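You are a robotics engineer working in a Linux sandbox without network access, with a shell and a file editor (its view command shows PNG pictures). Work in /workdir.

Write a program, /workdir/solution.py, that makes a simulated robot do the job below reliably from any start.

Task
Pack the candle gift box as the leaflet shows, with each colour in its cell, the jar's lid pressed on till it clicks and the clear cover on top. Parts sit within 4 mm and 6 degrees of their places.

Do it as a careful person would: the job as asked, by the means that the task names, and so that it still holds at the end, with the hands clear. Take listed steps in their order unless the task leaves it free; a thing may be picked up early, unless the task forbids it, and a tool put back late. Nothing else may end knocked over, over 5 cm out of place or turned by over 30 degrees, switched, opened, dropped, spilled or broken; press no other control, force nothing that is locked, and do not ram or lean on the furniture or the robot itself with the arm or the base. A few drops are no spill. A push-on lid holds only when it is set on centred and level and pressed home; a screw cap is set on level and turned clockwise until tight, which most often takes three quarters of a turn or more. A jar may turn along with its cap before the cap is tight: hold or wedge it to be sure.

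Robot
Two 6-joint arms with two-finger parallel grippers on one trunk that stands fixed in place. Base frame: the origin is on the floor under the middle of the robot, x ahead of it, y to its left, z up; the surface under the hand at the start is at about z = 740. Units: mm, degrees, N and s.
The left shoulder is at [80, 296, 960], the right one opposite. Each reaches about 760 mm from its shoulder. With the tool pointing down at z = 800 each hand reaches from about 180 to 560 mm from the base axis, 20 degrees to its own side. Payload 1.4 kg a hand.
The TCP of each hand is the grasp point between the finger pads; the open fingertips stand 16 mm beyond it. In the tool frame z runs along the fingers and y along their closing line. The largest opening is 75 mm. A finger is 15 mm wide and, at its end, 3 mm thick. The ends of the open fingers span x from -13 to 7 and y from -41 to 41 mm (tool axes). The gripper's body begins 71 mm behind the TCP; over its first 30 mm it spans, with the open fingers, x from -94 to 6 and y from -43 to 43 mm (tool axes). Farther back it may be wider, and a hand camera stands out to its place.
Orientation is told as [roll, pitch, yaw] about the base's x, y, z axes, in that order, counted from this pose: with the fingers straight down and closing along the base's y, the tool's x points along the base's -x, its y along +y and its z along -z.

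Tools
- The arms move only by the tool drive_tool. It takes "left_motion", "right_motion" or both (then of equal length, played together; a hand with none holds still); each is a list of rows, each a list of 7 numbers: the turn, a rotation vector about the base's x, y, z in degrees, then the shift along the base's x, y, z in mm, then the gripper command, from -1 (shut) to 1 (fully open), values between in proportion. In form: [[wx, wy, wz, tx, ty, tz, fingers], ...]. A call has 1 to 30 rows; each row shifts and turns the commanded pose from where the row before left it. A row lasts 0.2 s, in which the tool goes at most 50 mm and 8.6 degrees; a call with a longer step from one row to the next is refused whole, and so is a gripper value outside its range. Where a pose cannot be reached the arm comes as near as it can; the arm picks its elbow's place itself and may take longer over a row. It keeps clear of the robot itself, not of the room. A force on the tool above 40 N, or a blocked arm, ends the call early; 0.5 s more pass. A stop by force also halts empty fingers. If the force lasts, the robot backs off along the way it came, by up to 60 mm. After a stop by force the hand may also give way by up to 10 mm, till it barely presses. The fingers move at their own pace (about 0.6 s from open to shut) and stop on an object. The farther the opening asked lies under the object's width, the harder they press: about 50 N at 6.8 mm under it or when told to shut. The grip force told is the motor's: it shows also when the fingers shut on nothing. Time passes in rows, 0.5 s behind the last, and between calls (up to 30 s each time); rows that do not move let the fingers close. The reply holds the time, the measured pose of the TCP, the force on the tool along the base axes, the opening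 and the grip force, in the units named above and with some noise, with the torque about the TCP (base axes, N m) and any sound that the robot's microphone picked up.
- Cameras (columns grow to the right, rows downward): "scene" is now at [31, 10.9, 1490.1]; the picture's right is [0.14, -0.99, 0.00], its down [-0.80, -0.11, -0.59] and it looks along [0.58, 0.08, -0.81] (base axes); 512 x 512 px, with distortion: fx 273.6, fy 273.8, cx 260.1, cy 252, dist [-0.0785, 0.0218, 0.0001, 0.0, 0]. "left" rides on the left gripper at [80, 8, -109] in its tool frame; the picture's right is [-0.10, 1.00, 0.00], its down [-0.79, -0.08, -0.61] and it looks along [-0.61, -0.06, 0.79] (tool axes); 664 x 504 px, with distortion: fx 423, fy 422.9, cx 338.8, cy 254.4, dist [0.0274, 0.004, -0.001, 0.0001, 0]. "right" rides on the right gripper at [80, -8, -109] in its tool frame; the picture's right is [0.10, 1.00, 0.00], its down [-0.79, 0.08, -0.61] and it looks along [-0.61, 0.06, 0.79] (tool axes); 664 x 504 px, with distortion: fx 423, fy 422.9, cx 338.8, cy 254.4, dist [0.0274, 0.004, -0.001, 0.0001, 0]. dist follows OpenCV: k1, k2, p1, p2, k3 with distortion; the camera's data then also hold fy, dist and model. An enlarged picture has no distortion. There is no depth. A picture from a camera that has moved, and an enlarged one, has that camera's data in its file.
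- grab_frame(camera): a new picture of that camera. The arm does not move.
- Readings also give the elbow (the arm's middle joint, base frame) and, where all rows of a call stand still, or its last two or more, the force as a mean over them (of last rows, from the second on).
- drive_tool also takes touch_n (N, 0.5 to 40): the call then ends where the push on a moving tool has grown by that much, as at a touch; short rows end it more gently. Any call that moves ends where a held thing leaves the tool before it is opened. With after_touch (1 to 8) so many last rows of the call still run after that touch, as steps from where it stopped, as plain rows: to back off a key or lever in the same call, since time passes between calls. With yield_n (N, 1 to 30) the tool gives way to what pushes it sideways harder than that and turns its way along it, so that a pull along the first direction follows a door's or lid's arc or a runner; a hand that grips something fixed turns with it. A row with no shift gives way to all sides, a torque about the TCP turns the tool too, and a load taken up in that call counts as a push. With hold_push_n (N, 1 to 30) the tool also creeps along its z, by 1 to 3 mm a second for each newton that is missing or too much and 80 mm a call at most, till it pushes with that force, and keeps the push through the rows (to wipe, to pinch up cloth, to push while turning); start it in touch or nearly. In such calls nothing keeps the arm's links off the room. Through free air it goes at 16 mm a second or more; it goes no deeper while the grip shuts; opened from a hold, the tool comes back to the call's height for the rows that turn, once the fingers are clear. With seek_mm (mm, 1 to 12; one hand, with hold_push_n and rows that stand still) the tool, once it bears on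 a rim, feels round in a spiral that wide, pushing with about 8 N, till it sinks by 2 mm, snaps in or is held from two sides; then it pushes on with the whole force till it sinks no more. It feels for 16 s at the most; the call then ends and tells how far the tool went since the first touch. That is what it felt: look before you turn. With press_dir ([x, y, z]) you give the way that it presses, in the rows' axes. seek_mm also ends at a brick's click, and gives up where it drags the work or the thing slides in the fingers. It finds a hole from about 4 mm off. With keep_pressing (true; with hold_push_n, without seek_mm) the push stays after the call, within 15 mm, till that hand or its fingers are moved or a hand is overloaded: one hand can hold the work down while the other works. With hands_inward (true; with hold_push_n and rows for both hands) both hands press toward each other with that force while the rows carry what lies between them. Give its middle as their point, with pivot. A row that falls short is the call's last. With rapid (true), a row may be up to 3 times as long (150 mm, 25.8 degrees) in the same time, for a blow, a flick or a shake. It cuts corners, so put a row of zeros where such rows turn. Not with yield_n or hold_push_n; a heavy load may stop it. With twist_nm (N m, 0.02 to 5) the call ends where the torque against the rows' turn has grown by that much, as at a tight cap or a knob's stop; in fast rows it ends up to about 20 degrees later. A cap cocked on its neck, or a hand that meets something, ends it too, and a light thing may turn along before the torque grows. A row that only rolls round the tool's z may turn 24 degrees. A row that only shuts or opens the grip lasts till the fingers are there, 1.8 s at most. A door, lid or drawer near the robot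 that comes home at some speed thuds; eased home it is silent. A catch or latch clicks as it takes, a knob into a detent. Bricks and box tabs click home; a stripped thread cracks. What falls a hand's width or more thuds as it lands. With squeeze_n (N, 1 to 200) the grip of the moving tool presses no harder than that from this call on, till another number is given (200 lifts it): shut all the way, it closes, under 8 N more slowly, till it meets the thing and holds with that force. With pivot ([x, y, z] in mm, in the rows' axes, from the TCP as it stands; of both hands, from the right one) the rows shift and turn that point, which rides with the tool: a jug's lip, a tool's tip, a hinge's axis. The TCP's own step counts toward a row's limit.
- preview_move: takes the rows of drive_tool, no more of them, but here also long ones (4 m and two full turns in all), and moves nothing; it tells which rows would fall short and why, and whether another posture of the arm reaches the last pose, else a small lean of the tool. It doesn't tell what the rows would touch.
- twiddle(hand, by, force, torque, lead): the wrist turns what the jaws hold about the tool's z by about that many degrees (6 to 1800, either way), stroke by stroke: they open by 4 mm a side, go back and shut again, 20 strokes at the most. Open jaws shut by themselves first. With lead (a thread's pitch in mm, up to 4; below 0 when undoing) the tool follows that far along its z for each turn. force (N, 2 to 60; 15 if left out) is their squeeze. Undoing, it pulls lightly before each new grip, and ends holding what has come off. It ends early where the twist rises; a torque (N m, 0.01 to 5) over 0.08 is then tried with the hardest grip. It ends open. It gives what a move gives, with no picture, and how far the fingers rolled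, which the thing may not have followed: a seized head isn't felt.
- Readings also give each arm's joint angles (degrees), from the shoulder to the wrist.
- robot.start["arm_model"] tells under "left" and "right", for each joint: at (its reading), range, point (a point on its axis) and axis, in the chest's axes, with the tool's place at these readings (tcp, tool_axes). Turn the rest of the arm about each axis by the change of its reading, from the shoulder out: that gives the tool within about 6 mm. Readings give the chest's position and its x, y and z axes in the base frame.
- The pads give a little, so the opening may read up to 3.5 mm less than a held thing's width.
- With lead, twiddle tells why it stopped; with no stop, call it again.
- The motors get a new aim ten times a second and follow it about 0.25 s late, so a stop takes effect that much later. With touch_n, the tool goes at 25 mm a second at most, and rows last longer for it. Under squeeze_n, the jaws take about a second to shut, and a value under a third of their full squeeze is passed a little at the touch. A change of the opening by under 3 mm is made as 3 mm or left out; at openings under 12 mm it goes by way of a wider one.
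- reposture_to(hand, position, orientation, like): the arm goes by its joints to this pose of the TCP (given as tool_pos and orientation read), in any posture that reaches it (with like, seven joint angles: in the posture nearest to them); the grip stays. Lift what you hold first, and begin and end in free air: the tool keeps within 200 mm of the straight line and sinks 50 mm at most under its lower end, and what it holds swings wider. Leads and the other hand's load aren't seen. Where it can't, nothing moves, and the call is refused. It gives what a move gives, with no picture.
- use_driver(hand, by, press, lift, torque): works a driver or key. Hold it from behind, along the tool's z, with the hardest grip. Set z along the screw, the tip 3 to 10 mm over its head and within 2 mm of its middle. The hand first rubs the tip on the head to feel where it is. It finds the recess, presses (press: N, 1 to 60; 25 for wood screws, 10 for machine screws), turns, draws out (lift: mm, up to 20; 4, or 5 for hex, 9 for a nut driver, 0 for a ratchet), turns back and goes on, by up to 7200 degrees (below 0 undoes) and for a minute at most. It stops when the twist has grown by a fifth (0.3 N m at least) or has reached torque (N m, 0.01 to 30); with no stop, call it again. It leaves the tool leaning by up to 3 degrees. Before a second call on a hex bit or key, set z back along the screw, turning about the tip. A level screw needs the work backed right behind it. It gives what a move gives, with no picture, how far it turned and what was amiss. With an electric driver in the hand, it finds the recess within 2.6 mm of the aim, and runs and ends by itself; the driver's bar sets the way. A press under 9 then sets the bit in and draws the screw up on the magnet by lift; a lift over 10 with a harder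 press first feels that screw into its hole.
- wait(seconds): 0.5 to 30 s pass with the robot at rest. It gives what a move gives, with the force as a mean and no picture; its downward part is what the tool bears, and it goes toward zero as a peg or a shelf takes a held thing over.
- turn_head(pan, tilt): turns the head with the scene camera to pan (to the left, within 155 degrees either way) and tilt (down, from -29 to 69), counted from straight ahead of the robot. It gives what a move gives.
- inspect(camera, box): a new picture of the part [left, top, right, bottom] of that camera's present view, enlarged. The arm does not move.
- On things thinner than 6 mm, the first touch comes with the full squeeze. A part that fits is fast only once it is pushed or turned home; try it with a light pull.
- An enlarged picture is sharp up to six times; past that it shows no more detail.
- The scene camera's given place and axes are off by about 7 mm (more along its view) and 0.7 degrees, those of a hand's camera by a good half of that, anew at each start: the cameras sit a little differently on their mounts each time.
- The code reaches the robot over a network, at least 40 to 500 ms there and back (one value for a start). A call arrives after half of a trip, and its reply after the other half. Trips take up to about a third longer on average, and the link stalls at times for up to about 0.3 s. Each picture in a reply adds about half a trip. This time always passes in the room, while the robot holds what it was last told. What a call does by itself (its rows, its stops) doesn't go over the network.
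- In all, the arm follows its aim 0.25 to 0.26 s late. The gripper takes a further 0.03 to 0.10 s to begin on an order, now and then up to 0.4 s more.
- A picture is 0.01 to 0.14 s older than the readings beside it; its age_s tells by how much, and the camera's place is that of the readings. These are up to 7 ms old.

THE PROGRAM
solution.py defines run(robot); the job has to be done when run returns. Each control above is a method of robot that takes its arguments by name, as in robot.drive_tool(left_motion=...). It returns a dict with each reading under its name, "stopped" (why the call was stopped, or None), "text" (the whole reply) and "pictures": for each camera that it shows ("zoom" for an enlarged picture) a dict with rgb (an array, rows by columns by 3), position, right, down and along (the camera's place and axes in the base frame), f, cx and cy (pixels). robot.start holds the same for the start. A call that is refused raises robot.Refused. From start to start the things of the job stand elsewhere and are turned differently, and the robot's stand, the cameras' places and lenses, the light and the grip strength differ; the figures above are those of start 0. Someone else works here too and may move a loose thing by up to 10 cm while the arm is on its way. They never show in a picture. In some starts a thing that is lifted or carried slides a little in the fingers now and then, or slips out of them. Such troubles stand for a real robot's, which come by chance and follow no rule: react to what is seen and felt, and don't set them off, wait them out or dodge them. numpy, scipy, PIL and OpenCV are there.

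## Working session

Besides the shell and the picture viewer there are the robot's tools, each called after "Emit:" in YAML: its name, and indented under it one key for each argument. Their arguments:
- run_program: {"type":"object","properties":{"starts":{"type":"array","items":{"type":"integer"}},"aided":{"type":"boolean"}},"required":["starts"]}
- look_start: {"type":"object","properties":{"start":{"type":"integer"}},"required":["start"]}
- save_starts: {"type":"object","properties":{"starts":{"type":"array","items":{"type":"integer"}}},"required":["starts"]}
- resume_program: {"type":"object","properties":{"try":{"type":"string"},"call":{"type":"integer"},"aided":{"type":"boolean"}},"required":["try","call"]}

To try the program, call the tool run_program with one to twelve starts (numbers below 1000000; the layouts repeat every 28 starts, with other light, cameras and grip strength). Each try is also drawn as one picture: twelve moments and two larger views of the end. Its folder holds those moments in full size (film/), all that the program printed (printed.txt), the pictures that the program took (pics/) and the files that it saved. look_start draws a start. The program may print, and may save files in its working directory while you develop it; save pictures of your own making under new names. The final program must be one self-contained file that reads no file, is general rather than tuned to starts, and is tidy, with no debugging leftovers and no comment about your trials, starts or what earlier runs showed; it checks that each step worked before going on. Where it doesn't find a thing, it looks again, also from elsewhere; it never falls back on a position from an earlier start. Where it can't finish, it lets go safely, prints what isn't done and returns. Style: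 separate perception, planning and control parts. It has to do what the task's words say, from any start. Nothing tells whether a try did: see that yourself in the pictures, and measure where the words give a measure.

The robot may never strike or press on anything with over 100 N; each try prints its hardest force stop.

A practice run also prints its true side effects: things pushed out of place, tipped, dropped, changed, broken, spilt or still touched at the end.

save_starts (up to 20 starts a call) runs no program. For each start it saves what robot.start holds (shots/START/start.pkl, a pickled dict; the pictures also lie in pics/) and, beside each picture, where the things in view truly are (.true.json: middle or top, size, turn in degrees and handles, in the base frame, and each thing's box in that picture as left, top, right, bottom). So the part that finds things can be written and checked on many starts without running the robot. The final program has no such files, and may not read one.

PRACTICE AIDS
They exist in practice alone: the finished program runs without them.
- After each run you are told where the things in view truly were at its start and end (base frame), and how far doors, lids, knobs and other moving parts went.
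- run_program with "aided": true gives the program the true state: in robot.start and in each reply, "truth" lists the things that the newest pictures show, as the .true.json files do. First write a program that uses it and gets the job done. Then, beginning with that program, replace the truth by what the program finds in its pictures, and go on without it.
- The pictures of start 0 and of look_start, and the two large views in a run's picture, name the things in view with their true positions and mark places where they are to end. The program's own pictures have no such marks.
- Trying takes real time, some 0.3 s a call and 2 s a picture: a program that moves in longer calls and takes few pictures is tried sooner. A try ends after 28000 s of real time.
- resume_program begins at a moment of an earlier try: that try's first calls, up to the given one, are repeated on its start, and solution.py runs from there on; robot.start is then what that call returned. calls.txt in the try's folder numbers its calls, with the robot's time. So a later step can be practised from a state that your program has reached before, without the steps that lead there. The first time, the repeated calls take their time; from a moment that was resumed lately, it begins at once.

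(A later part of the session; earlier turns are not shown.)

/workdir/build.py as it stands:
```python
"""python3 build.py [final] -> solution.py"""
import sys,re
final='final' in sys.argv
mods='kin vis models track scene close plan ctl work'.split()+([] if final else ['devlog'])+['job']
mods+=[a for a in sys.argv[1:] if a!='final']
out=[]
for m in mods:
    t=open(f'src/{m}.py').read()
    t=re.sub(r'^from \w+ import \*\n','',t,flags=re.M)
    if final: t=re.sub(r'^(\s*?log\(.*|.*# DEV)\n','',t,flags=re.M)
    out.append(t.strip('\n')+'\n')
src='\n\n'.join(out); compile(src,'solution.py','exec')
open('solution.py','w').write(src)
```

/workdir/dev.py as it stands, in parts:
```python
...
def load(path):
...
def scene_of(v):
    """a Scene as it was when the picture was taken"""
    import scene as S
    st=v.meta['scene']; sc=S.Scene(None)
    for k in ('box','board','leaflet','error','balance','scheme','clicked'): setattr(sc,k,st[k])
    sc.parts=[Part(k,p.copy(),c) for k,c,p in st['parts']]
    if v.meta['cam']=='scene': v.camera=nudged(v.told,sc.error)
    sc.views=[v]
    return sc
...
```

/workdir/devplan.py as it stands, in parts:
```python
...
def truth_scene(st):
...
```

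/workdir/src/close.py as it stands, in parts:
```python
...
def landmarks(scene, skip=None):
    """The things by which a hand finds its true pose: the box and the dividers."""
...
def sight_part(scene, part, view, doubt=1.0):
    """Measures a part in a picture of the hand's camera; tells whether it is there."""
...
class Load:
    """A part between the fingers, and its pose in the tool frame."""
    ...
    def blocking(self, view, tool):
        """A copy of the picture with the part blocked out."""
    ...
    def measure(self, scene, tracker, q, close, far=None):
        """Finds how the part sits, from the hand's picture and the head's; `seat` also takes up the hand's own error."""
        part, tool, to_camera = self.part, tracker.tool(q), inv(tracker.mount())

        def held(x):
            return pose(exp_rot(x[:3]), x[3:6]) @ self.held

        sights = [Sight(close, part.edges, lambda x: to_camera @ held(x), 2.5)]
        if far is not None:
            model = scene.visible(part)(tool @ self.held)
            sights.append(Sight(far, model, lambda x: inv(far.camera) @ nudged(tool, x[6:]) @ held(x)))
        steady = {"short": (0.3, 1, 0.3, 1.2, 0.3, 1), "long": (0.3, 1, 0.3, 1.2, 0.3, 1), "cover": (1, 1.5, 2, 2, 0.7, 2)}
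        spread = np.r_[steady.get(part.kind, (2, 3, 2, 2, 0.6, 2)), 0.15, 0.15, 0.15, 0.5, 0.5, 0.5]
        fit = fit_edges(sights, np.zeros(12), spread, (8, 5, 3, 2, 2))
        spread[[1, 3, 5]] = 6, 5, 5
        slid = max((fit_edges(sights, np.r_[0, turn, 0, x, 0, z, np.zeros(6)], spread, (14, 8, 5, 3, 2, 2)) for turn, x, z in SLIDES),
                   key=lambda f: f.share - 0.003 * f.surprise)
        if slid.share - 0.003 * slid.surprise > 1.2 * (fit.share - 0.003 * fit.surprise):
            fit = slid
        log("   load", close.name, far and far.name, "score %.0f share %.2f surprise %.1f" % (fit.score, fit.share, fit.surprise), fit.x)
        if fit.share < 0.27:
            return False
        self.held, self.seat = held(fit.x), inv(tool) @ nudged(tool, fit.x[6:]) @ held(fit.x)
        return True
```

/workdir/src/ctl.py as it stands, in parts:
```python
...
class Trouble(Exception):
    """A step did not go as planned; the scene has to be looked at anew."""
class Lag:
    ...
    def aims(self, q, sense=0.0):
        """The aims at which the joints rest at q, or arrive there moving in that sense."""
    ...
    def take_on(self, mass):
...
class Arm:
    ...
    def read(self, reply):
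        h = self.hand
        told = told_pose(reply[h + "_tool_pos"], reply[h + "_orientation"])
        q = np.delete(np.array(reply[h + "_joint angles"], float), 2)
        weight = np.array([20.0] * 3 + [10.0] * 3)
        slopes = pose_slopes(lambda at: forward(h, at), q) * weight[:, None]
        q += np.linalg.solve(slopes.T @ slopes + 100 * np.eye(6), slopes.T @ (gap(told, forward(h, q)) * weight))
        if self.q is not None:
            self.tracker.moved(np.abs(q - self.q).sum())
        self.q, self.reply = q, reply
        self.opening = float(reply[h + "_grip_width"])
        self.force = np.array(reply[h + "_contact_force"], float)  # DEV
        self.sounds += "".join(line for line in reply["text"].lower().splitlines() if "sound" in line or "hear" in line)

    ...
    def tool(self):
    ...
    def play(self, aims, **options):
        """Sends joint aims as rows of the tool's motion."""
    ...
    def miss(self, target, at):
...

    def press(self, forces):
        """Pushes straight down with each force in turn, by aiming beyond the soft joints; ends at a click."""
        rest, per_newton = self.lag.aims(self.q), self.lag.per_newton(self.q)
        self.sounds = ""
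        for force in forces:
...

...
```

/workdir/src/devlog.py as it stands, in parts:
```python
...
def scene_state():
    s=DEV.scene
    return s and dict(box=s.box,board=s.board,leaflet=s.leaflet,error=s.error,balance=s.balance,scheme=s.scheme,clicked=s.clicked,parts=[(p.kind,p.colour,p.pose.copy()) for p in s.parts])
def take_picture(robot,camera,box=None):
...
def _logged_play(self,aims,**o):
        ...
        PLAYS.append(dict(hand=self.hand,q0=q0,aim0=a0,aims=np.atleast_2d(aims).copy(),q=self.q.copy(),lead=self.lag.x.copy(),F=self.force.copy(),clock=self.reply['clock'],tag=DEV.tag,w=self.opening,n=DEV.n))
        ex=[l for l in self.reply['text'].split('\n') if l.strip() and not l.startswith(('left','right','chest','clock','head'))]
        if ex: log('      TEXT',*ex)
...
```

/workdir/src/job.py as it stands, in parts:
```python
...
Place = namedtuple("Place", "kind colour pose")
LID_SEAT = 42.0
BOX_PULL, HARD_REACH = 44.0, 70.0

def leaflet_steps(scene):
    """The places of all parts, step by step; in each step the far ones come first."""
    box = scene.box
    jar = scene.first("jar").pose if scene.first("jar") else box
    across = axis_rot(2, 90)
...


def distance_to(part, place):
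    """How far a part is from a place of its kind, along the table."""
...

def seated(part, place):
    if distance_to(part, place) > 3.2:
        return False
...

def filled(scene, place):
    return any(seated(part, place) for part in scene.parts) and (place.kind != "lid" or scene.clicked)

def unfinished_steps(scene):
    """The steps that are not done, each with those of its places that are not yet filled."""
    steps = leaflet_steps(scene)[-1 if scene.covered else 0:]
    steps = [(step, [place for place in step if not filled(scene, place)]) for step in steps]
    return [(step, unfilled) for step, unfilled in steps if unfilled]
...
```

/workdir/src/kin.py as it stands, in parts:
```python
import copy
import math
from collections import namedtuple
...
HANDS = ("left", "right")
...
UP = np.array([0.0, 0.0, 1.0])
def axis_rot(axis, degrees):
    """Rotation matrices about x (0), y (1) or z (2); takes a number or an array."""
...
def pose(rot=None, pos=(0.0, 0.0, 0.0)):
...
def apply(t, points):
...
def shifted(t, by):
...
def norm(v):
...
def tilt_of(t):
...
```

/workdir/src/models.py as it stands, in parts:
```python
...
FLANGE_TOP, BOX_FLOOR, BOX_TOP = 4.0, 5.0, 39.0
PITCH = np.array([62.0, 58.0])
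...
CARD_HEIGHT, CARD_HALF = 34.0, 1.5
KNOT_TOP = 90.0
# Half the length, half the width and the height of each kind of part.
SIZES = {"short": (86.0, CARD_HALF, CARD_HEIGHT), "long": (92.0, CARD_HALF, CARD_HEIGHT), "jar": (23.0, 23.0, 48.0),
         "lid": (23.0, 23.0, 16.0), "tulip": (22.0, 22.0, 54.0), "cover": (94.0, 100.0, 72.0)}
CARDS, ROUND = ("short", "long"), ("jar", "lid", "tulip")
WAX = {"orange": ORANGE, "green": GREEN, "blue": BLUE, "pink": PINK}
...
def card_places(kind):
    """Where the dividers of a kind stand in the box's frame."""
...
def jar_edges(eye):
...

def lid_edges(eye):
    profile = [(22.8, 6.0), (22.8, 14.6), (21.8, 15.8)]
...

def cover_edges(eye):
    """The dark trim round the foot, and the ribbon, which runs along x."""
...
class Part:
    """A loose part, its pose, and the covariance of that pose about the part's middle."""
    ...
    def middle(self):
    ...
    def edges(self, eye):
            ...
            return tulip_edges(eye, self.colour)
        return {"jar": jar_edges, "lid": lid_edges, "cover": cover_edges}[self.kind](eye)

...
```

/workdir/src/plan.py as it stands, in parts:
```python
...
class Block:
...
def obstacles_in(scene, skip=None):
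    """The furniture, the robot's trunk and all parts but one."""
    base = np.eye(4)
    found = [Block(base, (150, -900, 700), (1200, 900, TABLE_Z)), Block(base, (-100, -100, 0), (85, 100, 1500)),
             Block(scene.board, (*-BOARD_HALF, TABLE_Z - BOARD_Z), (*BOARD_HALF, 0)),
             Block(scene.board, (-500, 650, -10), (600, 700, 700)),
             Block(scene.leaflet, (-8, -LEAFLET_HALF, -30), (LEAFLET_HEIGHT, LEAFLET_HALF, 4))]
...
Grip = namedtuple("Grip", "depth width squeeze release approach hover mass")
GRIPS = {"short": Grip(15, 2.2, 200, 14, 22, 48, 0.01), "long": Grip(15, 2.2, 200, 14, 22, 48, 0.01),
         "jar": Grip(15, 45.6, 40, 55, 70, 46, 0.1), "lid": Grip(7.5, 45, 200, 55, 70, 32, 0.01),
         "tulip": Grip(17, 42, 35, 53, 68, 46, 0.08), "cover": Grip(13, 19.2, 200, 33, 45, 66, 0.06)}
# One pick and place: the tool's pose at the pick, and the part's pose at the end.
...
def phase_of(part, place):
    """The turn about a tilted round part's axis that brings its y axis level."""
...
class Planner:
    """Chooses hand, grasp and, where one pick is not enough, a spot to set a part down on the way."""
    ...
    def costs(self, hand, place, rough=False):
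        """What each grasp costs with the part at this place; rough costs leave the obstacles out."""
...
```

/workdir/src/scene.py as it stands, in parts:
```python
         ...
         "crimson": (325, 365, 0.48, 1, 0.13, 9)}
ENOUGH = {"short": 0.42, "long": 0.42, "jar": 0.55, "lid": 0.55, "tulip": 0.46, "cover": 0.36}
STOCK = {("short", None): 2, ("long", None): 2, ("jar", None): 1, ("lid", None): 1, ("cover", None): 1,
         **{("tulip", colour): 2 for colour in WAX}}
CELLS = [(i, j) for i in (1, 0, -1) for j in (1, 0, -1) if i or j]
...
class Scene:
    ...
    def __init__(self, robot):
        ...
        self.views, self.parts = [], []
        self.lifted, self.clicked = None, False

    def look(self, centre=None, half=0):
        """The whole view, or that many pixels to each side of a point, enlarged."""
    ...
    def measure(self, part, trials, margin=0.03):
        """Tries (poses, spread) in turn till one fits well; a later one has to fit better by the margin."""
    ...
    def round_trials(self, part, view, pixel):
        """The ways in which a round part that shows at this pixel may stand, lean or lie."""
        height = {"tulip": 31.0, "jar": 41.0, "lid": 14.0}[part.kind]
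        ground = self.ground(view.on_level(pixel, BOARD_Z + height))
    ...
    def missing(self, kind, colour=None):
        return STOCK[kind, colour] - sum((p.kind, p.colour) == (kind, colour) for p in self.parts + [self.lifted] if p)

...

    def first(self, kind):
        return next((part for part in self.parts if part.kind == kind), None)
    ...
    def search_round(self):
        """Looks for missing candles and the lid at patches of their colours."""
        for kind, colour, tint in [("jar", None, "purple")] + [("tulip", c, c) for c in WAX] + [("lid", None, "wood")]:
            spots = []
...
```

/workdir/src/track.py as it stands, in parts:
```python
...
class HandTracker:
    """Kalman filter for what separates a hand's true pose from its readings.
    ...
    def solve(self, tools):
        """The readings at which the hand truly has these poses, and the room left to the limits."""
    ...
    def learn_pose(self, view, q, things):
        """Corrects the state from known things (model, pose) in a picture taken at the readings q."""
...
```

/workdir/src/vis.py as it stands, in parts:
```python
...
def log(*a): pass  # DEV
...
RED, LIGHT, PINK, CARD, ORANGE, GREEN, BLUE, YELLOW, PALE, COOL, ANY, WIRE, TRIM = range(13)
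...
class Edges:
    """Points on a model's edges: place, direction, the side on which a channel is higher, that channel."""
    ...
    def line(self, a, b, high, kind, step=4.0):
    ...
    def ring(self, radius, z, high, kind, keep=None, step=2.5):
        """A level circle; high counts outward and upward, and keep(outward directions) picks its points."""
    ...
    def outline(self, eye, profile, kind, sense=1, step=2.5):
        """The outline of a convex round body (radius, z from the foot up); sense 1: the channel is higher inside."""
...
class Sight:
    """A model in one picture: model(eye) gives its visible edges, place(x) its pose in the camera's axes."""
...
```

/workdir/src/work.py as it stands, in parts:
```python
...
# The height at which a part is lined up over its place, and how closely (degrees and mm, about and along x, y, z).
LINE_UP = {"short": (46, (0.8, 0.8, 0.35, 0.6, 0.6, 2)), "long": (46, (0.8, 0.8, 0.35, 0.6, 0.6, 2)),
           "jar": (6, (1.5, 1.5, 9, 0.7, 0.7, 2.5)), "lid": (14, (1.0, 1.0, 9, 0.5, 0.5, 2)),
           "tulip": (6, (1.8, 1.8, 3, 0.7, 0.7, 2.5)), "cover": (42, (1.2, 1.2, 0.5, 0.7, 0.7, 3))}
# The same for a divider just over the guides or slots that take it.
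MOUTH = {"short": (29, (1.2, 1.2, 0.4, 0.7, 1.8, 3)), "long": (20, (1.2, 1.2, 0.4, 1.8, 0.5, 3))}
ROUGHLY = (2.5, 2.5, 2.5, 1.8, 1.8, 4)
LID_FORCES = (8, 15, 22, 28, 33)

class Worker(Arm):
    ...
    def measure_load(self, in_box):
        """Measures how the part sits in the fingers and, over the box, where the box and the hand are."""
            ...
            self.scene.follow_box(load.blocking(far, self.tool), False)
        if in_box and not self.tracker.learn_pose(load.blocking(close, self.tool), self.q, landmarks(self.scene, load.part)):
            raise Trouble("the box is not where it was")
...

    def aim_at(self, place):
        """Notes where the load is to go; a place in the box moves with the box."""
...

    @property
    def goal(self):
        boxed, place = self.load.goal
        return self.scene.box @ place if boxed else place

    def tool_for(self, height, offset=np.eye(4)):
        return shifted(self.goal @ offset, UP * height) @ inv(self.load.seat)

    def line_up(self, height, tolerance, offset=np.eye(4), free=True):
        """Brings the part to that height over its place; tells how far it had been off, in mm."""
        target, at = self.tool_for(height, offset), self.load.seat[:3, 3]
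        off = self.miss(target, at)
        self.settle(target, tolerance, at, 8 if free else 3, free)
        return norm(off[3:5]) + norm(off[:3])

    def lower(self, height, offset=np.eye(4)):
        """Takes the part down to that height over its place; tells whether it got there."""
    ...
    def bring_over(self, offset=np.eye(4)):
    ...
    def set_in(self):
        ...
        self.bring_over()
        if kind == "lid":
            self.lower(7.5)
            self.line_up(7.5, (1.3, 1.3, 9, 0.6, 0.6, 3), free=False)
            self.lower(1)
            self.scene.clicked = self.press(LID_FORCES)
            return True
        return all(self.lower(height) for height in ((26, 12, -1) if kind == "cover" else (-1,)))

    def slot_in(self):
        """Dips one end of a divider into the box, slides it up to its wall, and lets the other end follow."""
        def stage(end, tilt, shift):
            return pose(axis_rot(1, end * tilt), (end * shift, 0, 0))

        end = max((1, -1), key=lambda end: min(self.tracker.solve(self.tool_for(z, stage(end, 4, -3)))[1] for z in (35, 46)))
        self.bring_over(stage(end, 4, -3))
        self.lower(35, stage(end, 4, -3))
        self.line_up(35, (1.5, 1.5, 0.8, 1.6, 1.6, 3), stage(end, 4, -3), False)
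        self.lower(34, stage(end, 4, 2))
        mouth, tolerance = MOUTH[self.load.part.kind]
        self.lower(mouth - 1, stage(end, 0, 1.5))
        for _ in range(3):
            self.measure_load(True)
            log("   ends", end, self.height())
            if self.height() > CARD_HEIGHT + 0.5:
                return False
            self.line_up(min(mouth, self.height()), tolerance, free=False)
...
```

```bash
cd /workdir; cat > /tmp/sub.py <<'E'
def sub(p,a,b,n=1):
    p='/workdir/src/'+p+'.py'
    s=open(p).read(); assert s.count(a)>=1,(p,a); open(p,'w').write(s.replace(a,b) if n==0 else s.replace(a,b,n))
def between(p,a,b,new):
    p='/workdir/src/'+p+'.py'
    s=open(p).read(); i=s.index(a); j=s.index(b,i) if b else len(s); open(p,'w').write(s[:i]+new+s[j:])
E
python3 - <<'E'
import sys; sys.path.insert(0,'/tmp')
from sub import *
sub('models','''"lid": (23.0, 23.0, 16.0), "tulip"''','''"lid": (23.0, 23.0, 16.0), "closed jar": (23.0, 23.0, 58.0), "tulip"''')
sub('models','''("jar", "lid", "tulip")''','''("jar", "lid", "closed jar", "tulip")''')
sub('models','KNOT_TOP = 90.0','KNOT_TOP, LID_SEAT = 90.0, 42.0')
between('models','def lid_edges','def cover_edges','''def lid_edges(eye, look=COOL):
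    edges = Edges().outline(eye, [(22.8, 6.0), (22.8, 14.6), (21.8, 15.8)], look, -1, 1.8)
    return edges.ring(22.8, 14.9, (-0.7, 0.7), ANY, lambda out: out @ eye > 30)


def held_lid_edges(eye):
    """The lid from close by, before a background that may be of any colour."""
    return Edges(np.vstack([lid_edges(eye).rows, lid_edges(eye, ANY).rows])).ring(21.8, 15.9, (1, 0), ANY, lambda out: out @ eye > 30)


def closed_jar_edges(eye):
    jar, lid = jar_edges(eye).rows, lid_edges(eye - UP * LID_SEAT).rows
    lid[:, 2] += LID_SEAT
    return Edges(np.vstack([jar[jar[:, 2] < 46], lid]))


''')
sub('models','''"lid": lid_edges, "cover"''','''"lid": lid_edges, "closed jar": closed_jar_edges, "cover"''')
sub('scene','''"lid": 0.55, "tulip"''','''"lid": 0.55, "closed jar": 0.45, "tulip"''')
sub('scene','''("lid", None): 1, ("cover"''','''("lid", None): 1, ("closed jar", None): 0, ("cover"''')
sub('scene','self.lifted, self.clicked = None, False','self.lifted, self.stock = None, dict(STOCK)')
sub('scene','return STOCK[kind, colour] -','return self.stock[kind, colour] -')
sub('scene','''"jar": 41.0, "lid": 14.0}''','''"jar": 41.0, "lid": 14.0, "closed jar": 56.0}''')
sub('scene','''+ [("lid", None, "wood")]:''','''+ [("lid", None, "wood"), ("closed jar", None, "wood")]:''')
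sub('scene','''    def first(self, kind):''','''    def close_jar(self):
        """From now on the jar and the lifted lid are one part; gives that part."""
        jar = self.first("jar")
        self.parts.remove(jar)
        self.stock.update({("jar", None): 0, ("lid", None): 0, ("closed jar", None): 1})
        self.lifted = Part("closed jar", jar.pose)
        return self.lifted

    def first(self, kind):''')
sub('close','Sight(close, part.edges, lambda','Sight(close, held_lid_edges if part.kind == "lid" else part.edges, lambda')
sub('plan','''"tulip": Grip(17''','''"closed jar": Grip(20, 45.6, 40, 55, 70, 46, 0.11), "tulip": Grip(17''')
sub('plan','''Block(base, (-100, -100, 0), (85, 100, 1500)),
''','''Block(base, (-100, -100, 0), (85, 100, 1500)),
             Block(base, (-100, -460, 820), (160, 460, 885)),
''')
sub('plan',"""the robot's trunk and all""","""the robot's trunk and shelf, and all""")
sub('ctl','''if "sound" in line or "hear" in line)''','''if line.startswith("heard"))''')
between('ctl','    def press(self','    def look(self','''    @property
    def clicked(self):
        return "snap" in self.sounds or "click" in self.sounds

    def press(self, forces):
        """Pushes straight down with each force in turn, by aiming beyond the soft joints; ends at a click."""
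        rest, per_newton = self.lag.aims(self.q), self.lag.per_newton(self.q)
        with contextlib.suppress(Trouble):
            for force in itertools.takewhile(lambda _: not self.clicked, forces):
                aim = rest - force * per_newton
                self.play([(self.aim + aim) / 2, aim, aim, aim])
                log("   press", force, self.tool[:3, 3], self.force, self.sounds)
            rest = self.lag.aims(self.q)
            self.play([(self.aim + rest) / 2, rest, rest])

''')
sub('kin','import copy\n','import contextlib\nimport copy\nimport itertools\n')
sub('work','''"jar": (6, (1.5, 1.5, 9, 0.7, 0.7, 2.5)), ''','''"jar": (6, (1.5, 1.5, 9, 0.7, 0.7, 2.5)), "closed jar": (6, (1.5, 1.5, 9, 0.7, 0.7, 2.5)),
           ''')
sub('work','LID_FORCES = (8, 15, 22, 28, 33)','LID_FORCES = (9, 13, 17, 22, 27)')
sub('work','''# The same for a divider''','''# The tilt and the height at which one end of a divider dips into the box.
DIP = {"short": (4, 35), "long": (6, 38)}
# The same for a divider''')
sub('work','''# The tilt and the height at which one end of a divider dips into the box.
DIP = {"short": (4, 35), "long": (6, 38)}
''','')
sub('work','''ROUGHLY =''','''# The tilt and the height at which one end of a divider dips into the box.
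DIP = {"short": (4, 35), "long": (6, 38)}
ROUGHLY =''')
sub('work','"long": (46, (0.8','"long": (49, (0.8')
between('work','        if in_box and not self.tracker.learn_pose(load','    def aim_at','''        around = load.blocking(close, self.tool)
        if in_box and not self.tracker.learn_pose(around, self.q, landmarks(self.scene, load.part)):
            raise Trouble("the box is not where it was")
        if not load.measure(self.scene, self.tracker, self.q, close, far):
            raise Trouble("the %s cannot be made out in the hand" % load.part.name)
        if in_box and load.part.kind == "lid":
            jar = self.scene.first("jar")
            if jar is None or not sight_part(self.scene, jar, around, 0.5):
                raise Trouble("the jar is not where it was")
            self.aim_at(shifted(self.goal, (jar.middle - self.goal[:3, 3]) * (1, 1, 0)))

''')
between('work','        if kind == "lid":\n            self.lower(7.5)','    def slot_in','''        if kind == "lid":
            return self.press_on()
        return all(self.lower(height) for height in ((26, 12, -1) if kind == "cover" else (-1,)))

    def press_on(self):
        """Presses the lid till it clicks, and centres the jar by its lid if the press has shifted it."""
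        self.lower(7.5)
        self.line_up(7.5, (1.3, 1.3, 9, 0.6, 0.6, 3), free=False)
        self.sounds = ""
        self.lower(1)
        self.press(LID_FORCES)
        if not self.clicked:
            return False
        centre = pose(self.goal[:3, :3], apply(self.scene.box, UP * BOX_FLOOR))
        self.load = Load(self.scene.close_jar(), self.load.held @ pose(None, -UP * LID_SEAT))
        self.lag.take_on(GRIPS["jar"].mass)
        self.aim_at(centre)
        self.measure_load(True)
        log("   closed", self.miss(self.tool_for(0), self.load.seat[:3, 3]))
        if norm(self.miss(self.tool_for(0), self.load.seat[:3, 3])[3:5]) < 1.6:
            return True
        self.bring_over()
        return self.lower(-1)

''')
between('work','        end = max((1, -1), key','        mouth, tolerance','''        tilt, dip = DIP[self.load.part.kind]
        end = max((1, -1), key=lambda end: min(self.tracker.solve(self.tool_for(z, stage(end, tilt, -3)))[1] for z in (dip, dip + 11)))
        self.bring_over(stage(end, tilt, -3))
        self.lower(dip, stage(end, tilt, -3))
        self.line_up(dip, (1.5, 1.5, 0.8, 1.6, 1.6, 3), stage(end, tilt, -3), False)
        self.lower(dip - 1, stage(end, tilt, 2))
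''')
sub('job','LID_SEAT = 42.0\n','')
between('job','    box = scene.box\n','def distance_to','''    box, across = scene.box, axis_rot(2, 90)
    centre = box @ pose(None, UP * BOX_FLOOR)
    steps = [[Place(kind, None, box @ at) for at in card_places(kind)] for kind in CARDS]
    if scene.stock["closed jar", None]:
        steps += [[Place("closed jar", None, centre)]]
    else:
        jar = scene.first("jar").pose if scene.first("jar") else centre
        steps += [[Place("jar", None, centre)], [Place("lid", None, pose(box[:3, :3], [*jar[:2, 3], centre[2, 3] + LID_SEAT]))]]
    tulips = [Place("tulip", scene.scheme[cell], box @ pose(across, [*(PITCH * cell), BOX_FLOOR])) for cell in CELLS]
    return steps + [tulips, [Place("cover", None, box @ pose(across, UP * FLANGE_TOP))]]


''')
sub('job','''    if distance_to(part, place) > 3.2:''','''    """Whether the part sits well in the place; a lid that has not clicked onto the jar never does."""
    if distance_to(part, place) > 3.2 or part.kind == "lid":''')
between('job','def filled','def unfinished_steps','')
sub('job','if not filled(scene, place)])','if not any(seated(part, place) for part in scene.parts)])')
sub('devlog','clicked=s.clicked','stock=dict(s.stock)')
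sub('devlog',"'clock','head'))]","'clock','head','stops so'))]")
E
sed -i "s/'scheme','clicked'): setattr(sc,k,st\[k\])/'scheme'): setattr(sc,k,st[k])\n    sc.stock=st.get('stock',sc.stock)/" dev.py; head -12 src/kin.py; python3 build.py; (python3 devplan.py 0 1 2 3 4 5 6 7 8 9 > /tmp/o1 &  python3 devplan.py 10 11 12 13 14 15 16 17 18 > /tmp/o2; wait); cat /tmp/o1 /tmp/o2 | awk '{printf "%s %s %s %s ", $1,$2,$3,$4; for(i=7;i<=NF;i++) if ($i ~ /FAIL|LOOP|\([6-9][0-9]\)|\([0-9][0-9][0-9]\)/) printf "%s ", $i; print ""}'
```

```text
import contextlib
import copy
import itertools
import math
from collections import namedtuple

import numpy as np
import cv2
from scipy.spatial.transform import Rotation

# ---------------------------------------------------------------- geometry helpers

0 (483, 15) 15 
1 (433, -35) 18 
2 (483, 15) 17 
3 (483, -35) 15 
4 (433, -35) 16 
5 (433, 65) 18 
6 (533, 115) 14 gre:FAIL 
7 (533, -35) 14 lid:FAIL 
8 (533, 65) 15 
9 (483, 65) 17 ora:R-30(63)R18(8) 
10 (483, 15) 15 
11 (533, 65) 16 lon:FAIL lid:R27(111)L18(12) 
12 (533, -35) 16 lid:FAIL blu:R44(82)L-41(66)R18(11) 
13 (483, 115) 19 
14 (483, -85) 16 blu:FAIL 
15 (433, -85) 17 
16 (433, -85) 16 
17 (483, 15) 15 
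18 (433, 115) 15 
```

```bash
cd /workdir; grep -h "^6 \|^7 \|^11 \|^12 \|^14 " /tmp/o1 /tmp/o2 | cut -c1-330; python3 - <<'E'
import sys; sys.path.insert(0,'/workdir'); sys.path.insert(0,'/workdir/src')
from devplan import *
tk={h:HandTracker(h) for h in HANDS}
for st,name in ((6,'green'),(7,'lid'),(12,'lid'),(14,'blue'),(11,'long'),(11,'lid')):
    sc=truth_scene(st)
    for p in sc.parts:
        if name in p.name:
            pl=Planner(sc,tk,p); spin=pose(axis_rot(2,phase_of(p,p.pose)))
            print(st,p.name,p.middle.round(),'%.0f'%tilt_of(p.pose),[(round(pl.costs(h,p.pose@spin,True).min()),round(pl.costs(h,p.pose@spin).min())) for h in HANDS])
E
```

```text
6 (533, 115) 14 legs 1s sho:L31(16) sho:L18(8) lon:L18(4) lon:L10(3) jar:L31(19) lid:R37(42) ora:L25(13) gre:L31(16) pin:L37(17) blu:L37(18) blu:R37(15) pin:L10(8) gre:FAIL ora:R25(10) cov:L31(17)
7 (533, -35) 14 legs 1s sho:L43(37) sho:L25(27) lon:L25(23) lon:L25(12) jar:R25(15) lid:FAIL ora:L43(21) gre:R37(16) pin:R31(14) blu:L25(12) blu:R18(11) pin:R18(9) gre:R18(9) ora:R18(9) cov:L49(26)
11 (533, 65) 16 legs 2s sho:L37(21) sho:L18(6) lon:L25(7) lon:FAIL jar:R37(20) lid:R27(111)L18(12) ora:R10(41)L31(14) gre:R43(27) pin:R37(19) blu:L37(18) blu:R31(13) pin:R31(13) gre:R25(9) ora:R18(9) cov:L37(19)
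12 (533, -35) 16 legs 3s sho:L43(37) sho:L31(15) lon:L25(23) lon:L31(11) jar:R25(15) lid:FAIL ora:L43(19) gre:R37(18) pin:R31(14) blu:L25(12) blu:R44(82)L-41(66)R18(11) pin:R18(9) gre:R18(9) ora:R10(8) cov:L49(28)
14 (483, -85) 16 legs 4s sho:R31(24) sho:L25(10) lon:R25(9) lon:L25(10) jar:R25(15) lid:R10(7) ora:R25(13) gre:R25(13) pin:R18(11) blu:R18(10) blu:FAIL pin:R1(49)R-41(44)R18(9) gre:R10(9) ora:R10(9) cov:L43(19)
6 green tulip [449. -37. 776.] 0 [(2, 2), (1, 1)]
14 blue tulip [ 492. -241.  776.] 0 [(15, 30), (1, 1)]
11 long divider [533. 229. 766.] 0 [(1, 1), (10031, 10031)]
11 lid [ 657. -273.  754.] 22 [(10031, 10031), (31, 46)]
```

Emit:
run_program:
  starts: [0,1,5,9,12,16]
  aided: true

```text
start 0: the program ran to its end; ended at 702 s after 355 calls; force stops 0; side effects: none; picture: runs/020_start0/film.png
truly, at the start (base frame, mm): short card divider middle [483.0, 245.0, 766.0], turned 0.0 degrees; short card divider middle [483.0, 212.0, 766.0], turned 0.0 degrees; long card divider middle [483.0, 179.0, 766.0], turned 0.0 degrees; long card divider middle [483.0, 146.0, 766.0], turned 0.0 degrees; pink tulip gift candle middle [534.0, -355.0, 776.0], turned 131.0 degrees; pink tulip gift candle middle [327.0, -172.0, 776.0], turned 146.0 degrees; green tulip gift candle middle [342.0, 179.0, 776.0], turned -109.0 degrees; green tulip gift candle middle [369.0, -352.0, 776.0], turned 131.0 degrees; orange tulip gift candle middle [508.0, -228.0, 776.0], turned -141.0 degrees; orange tulip gift candle middle [342.0, -32.0, 776.0], turned 176.0 degrees; blue tulip gift candle middle [311.0, -279.0, 776.0], turned 117.0 degrees; blue tulip gift candle middle [518.0, -135.0, 776.0], turned -90.0 degrees; white jar candle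 middle [403.0, -194.0, 773.0], turned -4.0 degrees; clear box cover middle [412.0, 436.0, 794.0], turned 82.0 degrees; wooden jar lid middle [438.0, -360.0, 757.0], turned 90.0 degrees; gift box board middle [448.0, 40.0, 751.0], turned -90.0 degrees
truly, at the end (base frame, mm): short card divider middle [513.0, 16.0, 771.0], turned -90.0 degrees; short card divider middle [451.0, 16.0, 771.0], turned -90.0 degrees; long card divider middle [482.0, -13.0, 771.0], turned 0.0 degrees; long card divider middle [482.0, 45.0, 771.0], turned 0.0 degrees; pink tulip gift candle middle [534.0, -355.0, 776.0], turned 131.0 degrees; pink tulip gift candle middle [327.0, -172.0, 776.0], turned 146.0 degrees; green tulip gift candle middle [336.0, 163.0, 776.0], turned -130.0 degrees; green tulip gift candle middle [369.0, -352.0, 776.0], turned 131.0 degrees; orange tulip gift candle middle [508.0, -228.0, 776.0], turned -141.0 degrees; orange tulip gift candle middle [546.0, 72.0, 781.0], turned 150.0 degrees; blue tulip gift candle middle [311.0, -279.0, 776.0], turned 117.0 degrees; blue tulip gift candle middle [518.0, -135.0, 776.0], turned -90.0 degrees; white jar candle middle [483.0, 18.0, 778.0], turned 43.0 degrees; clear box cover middle [412.0, 436.0, 794.0], turned 82.0 degrees; wooden jar lid middle [483.0, 18.0, 804.0], turned 141.0 degrees
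Stopped: the green tulip cannot be made out in the hand.
Not in place: orange tulip, green tulip, pink tulip, blue tulip, blue tulip, pink tulip, green tulip, orange tulip, cover

start 1: the program ran to its end; ended at 682 s after 362 calls; force stops 0; side effects: none; picture: runs/020_start1/film.png
truly, at the start (base frame, mm): short card divider middle [433.0, 195.0, 766.0], turned 0.0 degrees; short card divider middle [433.0, 162.0, 766.0], turned 0.0 degrees; long card divider middle [433.0, 129.0, 766.0], turned 0.0 degrees; long card divider middle [433.0, 96.0, 766.0], turned 0.0 degrees; pink tulip gift candle middle [251.0, 1.0, 776.0], turned -148.0 degrees; pink tulip gift candle middle [506.0, -496.0, 760.0], turned 28.0 degrees; green tulip gift candle middle [292.0, -128.0, 776.0], turned 105.0 degrees; green tulip gift candle middle [509.0, -432.0, 776.0], turned 4.0 degrees; orange tulip gift candle middle [464.0, -249.0, 776.0], turned -155.0 degrees; orange tulip gift candle middle [288.0, -231.0, 776.0], turned 127.0 degrees; blue tulip gift candle middle [377.0, -273.0, 776.0], turned 9.0 degrees; blue tulip gift candle middle [468.0, -185.0, 776.0], turned -90.0 degrees; white jar candle middle [383.0, -189.0, 773.0], turned 10.0 degrees; clear box cover middle [509.0, 395.0, 792.0], turned -165.0 degrees; wooden jar lid middle [304.0, -455.0, 755.0], turned 17.0 degrees; gift box board middle [398.0, -10.0, 751.0], turned -90.0 degrees
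truly, at the end (base frame, mm): short card divider middle [463.0, -34.0, 771.0], turned -90.0 degrees; short card divider middle [401.0, -33.0, 771.0], turned -90.0 degrees; long card divider middle [432.0, -62.0, 771.0], turned -1.0 degrees; long card divider middle [433.0, -4.0, 771.0], turned -2.0 degrees; pink tulip gift candle middle [251.0, 1.0, 776.0], turned -148.0 degrees; pink tulip gift candle middle [506.0, -496.0, 760.0], turned 28.0 degrees; green tulip gift candle middle [292.0, -128.0, 776.0], turned 105.0 degrees; green tulip gift candle middle [509.0, -432.0, 776.0], turned 4.0 degrees; orange tulip gift candle middle [493.0, 23.0, 783.0], turned -159.0 degrees; orange tulip gift candle middle [442.0, 118.0, 776.0], turned 164.0 degrees; blue tulip gift candle middle [377.0, -273.0, 776.0], turned 9.0 degrees; blue tulip gift candle middle [468.0, -185.0, 776.0], turned -90.0 degrees; white jar candle middle [432.0, -34.0, 778.0], turned 17.0 degrees; clear box cover middle [509.0, 395.0, 792.0], turned -165.0 degrees; wooden jar lid middle [432.0, -34.0, 804.0], turned 138.0 degrees
Stopped: the orange tulip cannot be made out in the hand.
Not in place: long divider, orange tulip, green tulip, pink tulip, blue tulip, blue tulip, pink tulip, green tulip, orange tulip, cover

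start 5: the program ran to its end; ended at 969 s after 522 calls; force stops 0; side effects: none; picture: runs/020_start5/film.png
truly, at the start (base frame, mm): short card divider middle [433.0, 295.0, 766.0], turned 0.0 degrees; short card divider middle [433.0, 262.0, 766.0], turned 0.0 degrees; long card divider middle [433.0, 229.0, 766.0], turned 0.0 degrees; long card divider middle [433.0, 196.0, 766.0], turned 0.0 degrees; pink tulip gift candle middle [256.0, 20.0, 776.0], turned -33.0 degrees; pink tulip gift candle middle [433.0, -251.0, 776.0], turned 87.0 degrees; green tulip gift candle middle [371.0, -77.0, 776.0], turned 167.0 degrees; green tulip gift candle middle [294.0, -404.0, 759.0], turned 7.0 degrees; orange tulip gift candle middle [469.0, -405.0, 759.0], turned -159.0 degrees; orange tulip gift candle middle [226.0, -112.0, 767.0], turned -14.0 degrees; blue tulip gift candle middle [319.0, -203.0, 776.0], turned -139.0 degrees; blue tulip gift candle middle [509.0, -284.0, 776.0], turned -69.0 degrees; white jar candle middle [460.0, -115.0, 773.0], turned -62.0 degrees; clear box cover middle [358.0, 432.0, 794.0], turned 169.0 degrees; wooden jar lid middle [229.0, -202.0, 749.0], turned 112.0 degrees; gift box board middle [398.0, 90.0, 751.0], turned -90.0 degrees
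truly, at the end (base frame, mm): short card divider middle [401.0, 64.0, 771.0], turned -90.0 degrees; short card divider middle [463.0, 64.0, 771.0], turned -90.0 degrees; long card divider middle [432.0, 35.0, 771.0], turned 0.0 degrees; long card divider middle [432.0, 93.0, 771.0], turned 0.0 degrees; pink tulip gift candle middle [370.0, 125.0, 781.0], turned 89.0 degrees; pink tulip gift candle middle [494.0, 7.0, 781.0], turned 90.0 degrees; green tulip gift candle middle [493.0, 64.0, 781.0], turned 149.0 degrees; green tulip gift candle middle [370.0, 64.0, 781.0], turned 149.0 degrees; orange tulip gift candle middle [369.0, 10.0, 781.0], turned 30.0 degrees; orange tulip gift candle middle [495.0, 120.0, 781.0], turned 30.0 degrees; blue tulip gift candle middle [433.0, 7.0, 781.0], turned -150.0 degrees; blue tulip gift candle middle [432.0, 123.0, 781.0], turned -30.0 degrees; white jar candle middle [431.0, 64.0, 778.0], turned -43.0 degrees; clear box cover middle [432.0, 64.0, 799.0], turned 90.0 degrees; wooden jar lid middle [431.0, 64.0, 804.0], turned 54.0 degrees
The gift box is packed.

start 9: the program ran to its end; ended at 842 s after 449 calls; force stops 1, the hardest at 40 N; side effects: none; picture: runs/020_start9/film.png
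truly, at the start (base frame, mm): short card divider middle [483.0, 295.0, 766.0], turned 0.0 degrees; short card divider middle [483.0, 262.0, 766.0], turned 0.0 degrees; long card divider middle [483.0, 229.0, 766.0], turned 0.0 degrees; long card divider middle [483.0, 196.0, 766.0], turned 0.0 degrees; pink tulip gift candle middle [505.0, -151.0, 776.0], turned -101.0 degrees; pink tulip gift candle middle [304.0, 16.0, 776.0], turned -26.0 degrees; green tulip gift candle middle [438.0, -85.0, 776.0], turned -90.0 degrees; green tulip gift candle middle [420.0, -276.0, 776.0], turned 96.0 degrees; orange tulip gift candle middle [509.0, -403.0, 759.0], turned -20.0 degrees; orange tulip gift candle middle [319.0, -187.0, 776.0], turned -61.0 degrees; blue tulip gift candle middle [332.0, -346.0, 776.0], turned 123.0 degrees; blue tulip gift candle middle [518.0, -85.0, 776.0], turned -90.0 degrees; white jar candle middle [492.0, -221.0, 773.0], turned -102.0 degrees; clear box cover middle [507.0, 513.0, 792.0], turned -92.0 degrees; wooden jar lid middle [287.0, -62.0, 753.0], turned -94.0 degrees
truly, at the end (base frame, mm): short card divider middle [496.0, 55.0, 771.0], turned -89.0 degrees; short card divider middle [434.0, 56.0, 771.0], turned -89.0 degrees; long card divider middle [466.0, 27.0, 771.0], turned -1.0 degrees; long card divider middle [465.0, 84.0, 771.0], turned -2.0 degrees; pink tulip gift candle middle [505.0, -151.0, 776.0], turned -101.0 degrees; pink tulip gift candle middle [304.0, 16.0, 776.0], turned -26.0 degrees; green tulip gift candle middle [438.0, -85.0, 776.0], turned -90.0 degrees; green tulip gift candle middle [420.0, -276.0, 776.0], turned 96.0 degrees; orange tulip gift candle middle [310.0, 193.0, 768.0], turned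 -28.0 degrees; orange tulip gift candle middle [524.0, 110.0, 777.0], turned -42.0 degrees; blue tulip gift candle middle [332.0, -346.0, 776.0], turned 123.0 degrees; blue tulip gift candle middle [518.0, -85.0, 776.0], turned -90.0 degrees; white jar candle middle [463.0, 55.0, 778.0], turned -73.0 degrees; clear box cover middle [507.0, 514.0, 792.0], turned -92.0 degrees; wooden jar lid middle [463.0, 55.0, 804.0], turned -133.0 degrees
Stopped: the orange tulip cannot be made out in the hand.
Not in place: orange tulip, green tulip, pink tulip, blue tulip, blue tulip, pink tulip, green tulip, orange tulip, cover

start 12: the program ran to its end; ended at 451 s after 241 calls; force stops 0; side effects: none; picture: runs/020_start12/film.png
truly, at the start (base frame, mm): short card divider middle [533.0, 195.0, 766.0], turned 0.0 degrees; short card divider middle [533.0, 162.0, 766.0], turned 0.0 degrees; long card divider middle [533.0, 129.0, 766.0], turned 0.0 degrees; long card divider middle [533.0, 96.0, 766.0], turned 0.0 degrees; pink tulip gift candle middle [368.0, -185.0, 776.0], turned 4.0 degrees; pink tulip gift candle middle [499.0, -182.0, 776.0], turned 16.0 degrees; green tulip gift candle middle [394.0, -422.0, 776.0], turned 73.0 degrees; green tulip gift candle middle [454.0, -333.0, 776.0], turned 92.0 degrees; orange tulip gift candle middle [378.0, -339.0, 776.0], turned 93.0 degrees; orange tulip gift candle middle [354.0, -264.0, 776.0], turned 41.0 degrees; blue tulip gift candle middle [704.0, -367.0, 759.0], turned -91.0 degrees; blue tulip gift candle middle [379.0, -100.0, 776.0], turned -79.0 degrees; white jar candle middle [508.0, -261.0, 773.0], turned 41.0 degrees; clear box cover middle [440.0, 353.0, 794.0], turned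 -29.0 degrees; shallow pink gift box middle [533.0, -35.0, 768.0], turned -90.0 degrees; gift box board middle [498.0, -10.0, 751.0], turned -90.0 degrees
truly, at the end (base frame, mm): short card divider middle [533.0, 195.0, 766.0], turned 0.0 degrees; short card divider middle [538.0, 156.0, 779.0], turned 0.0 degrees; long card divider middle [533.0, 129.0, 766.0], turned 0.0 degrees; long card divider middle [533.0, 96.0, 766.0], turned 0.0 degrees; pink tulip gift candle middle [368.0, -185.0, 776.0], turned 4.0 degrees; pink tulip gift candle middle [499.0, -182.0, 776.0], turned 16.0 degrees; green tulip gift candle middle [394.0, -422.0, 776.0], turned 73.0 degrees; green tulip gift candle middle [454.0, -333.0, 776.0], turned 92.0 degrees; orange tulip gift candle middle [378.0, -339.0, 776.0], turned 93.0 degrees; orange tulip gift candle middle [354.0, -264.0, 776.0], turned 41.0 degrees; blue tulip gift candle middle [704.0, -367.0, 759.0], turned -91.0 degrees; blue tulip gift candle middle [379.0, -100.0, 776.0], turned -79.0 degrees; white jar candle middle [508.0, -261.0, 773.0], turned 41.0 degrees; clear box cover middle [440.0, 353.0, 794.0], turned -29.0 degrees; wooden jar lid middle [553.0, -401.0, 757.0], turned -92.0 degrees
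Stopped: the parts do not stay in their places.
Not in place: short divider, short divider, long divider, long divider, jar, lid, orange tulip, green tulip, pink tulip, blue tulip, blue tulip, pink tulip, green tulip, orange tulip, cover

start 16: the program ran to its end; ended at 751 s after 370 calls; force stops 0; side effects: none; picture: runs/020_start16/film.png
truly, at the start (base frame, mm): short card divider middle [433.0, 145.0, 766.0], turned 0.0 degrees; short card divider middle [433.0, 112.0, 766.0], turned 0.0 degrees; long card divider middle [433.0, 79.0, 766.0], turned 0.0 degrees; long card divider middle [433.0, 46.0, 766.0], turned 0.0 degrees; pink tulip gift candle middle [412.0, -231.0, 776.0], turned -71.0 degrees; pink tulip gift candle middle [499.0, -456.0, 776.0], turned -83.0 degrees; green tulip gift candle middle [326.0, -489.0, 776.0], turned 90.0 degrees; green tulip gift candle middle [335.0, -234.0, 776.0], turned 154.0 degrees; orange tulip gift candle middle [468.0, -387.0, 776.0], turned -90.0 degrees; orange tulip gift candle middle [400.0, -455.0, 776.0], turned -107.0 degrees; blue tulip gift candle middle [265.0, -367.0, 776.0], turned 175.0 degrees; blue tulip gift candle middle [281.0, -62.0, 776.0], turned 135.0 degrees; white jar candle middle [226.0, -291.0, 768.0], turned 74.0 degrees; clear box cover middle [485.0, 319.0, 793.0], turned -146.0 degrees; wooden jar lid middle [264.0, -159.0, 757.0], turned -87.0 degrees; gift box board middle [398.0, -60.0, 751.0], turned -90.0 degrees
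truly, at the end (base frame, mm): short card divider middle [462.0, -87.0, 771.0], turned -90.0 degrees; short card divider middle [400.0, -86.0, 771.0], turned -90.0 degrees; long card divider middle [431.0, -57.0, 771.0], turned -2.0 degrees; long card divider middle [431.0, -115.0, 771.0], turned 0.0 degrees; pink tulip gift candle middle [412.0, -231.0, 776.0], turned -71.0 degrees; pink tulip gift candle middle [499.0, -456.0, 776.0], turned -83.0 degrees; green tulip gift candle middle [326.0, -489.0, 776.0], turned 90.0 degrees; green tulip gift candle middle [335.0, -234.0, 776.0], turned 154.0 degrees; orange tulip gift candle middle [464.0, -361.0, 769.0], turned -99.0 degrees; orange tulip gift candle middle [490.0, -27.0, 784.0], turned -20.0 degrees; blue tulip gift candle middle [265.0, -367.0, 776.0], turned 175.0 degrees; blue tulip gift candle middle [281.0, -62.0, 776.0], turned 135.0 degrees; white jar candle middle [432.0, -85.0, 778.0], turned -166.0 degrees; clear box cover middle [485.0, 319.0, 793.0], turned -146.0 degrees; wooden jar lid middle [432.0, -85.0, 804.0], turned -158.0 degrees
Stopped: the orange tulip cannot be made out in the hand.
Not in place: orange tulip, green tulip, pink tulip, blue tulip, blue tulip, pink tulip, green tulip, orange tulip, cover
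```

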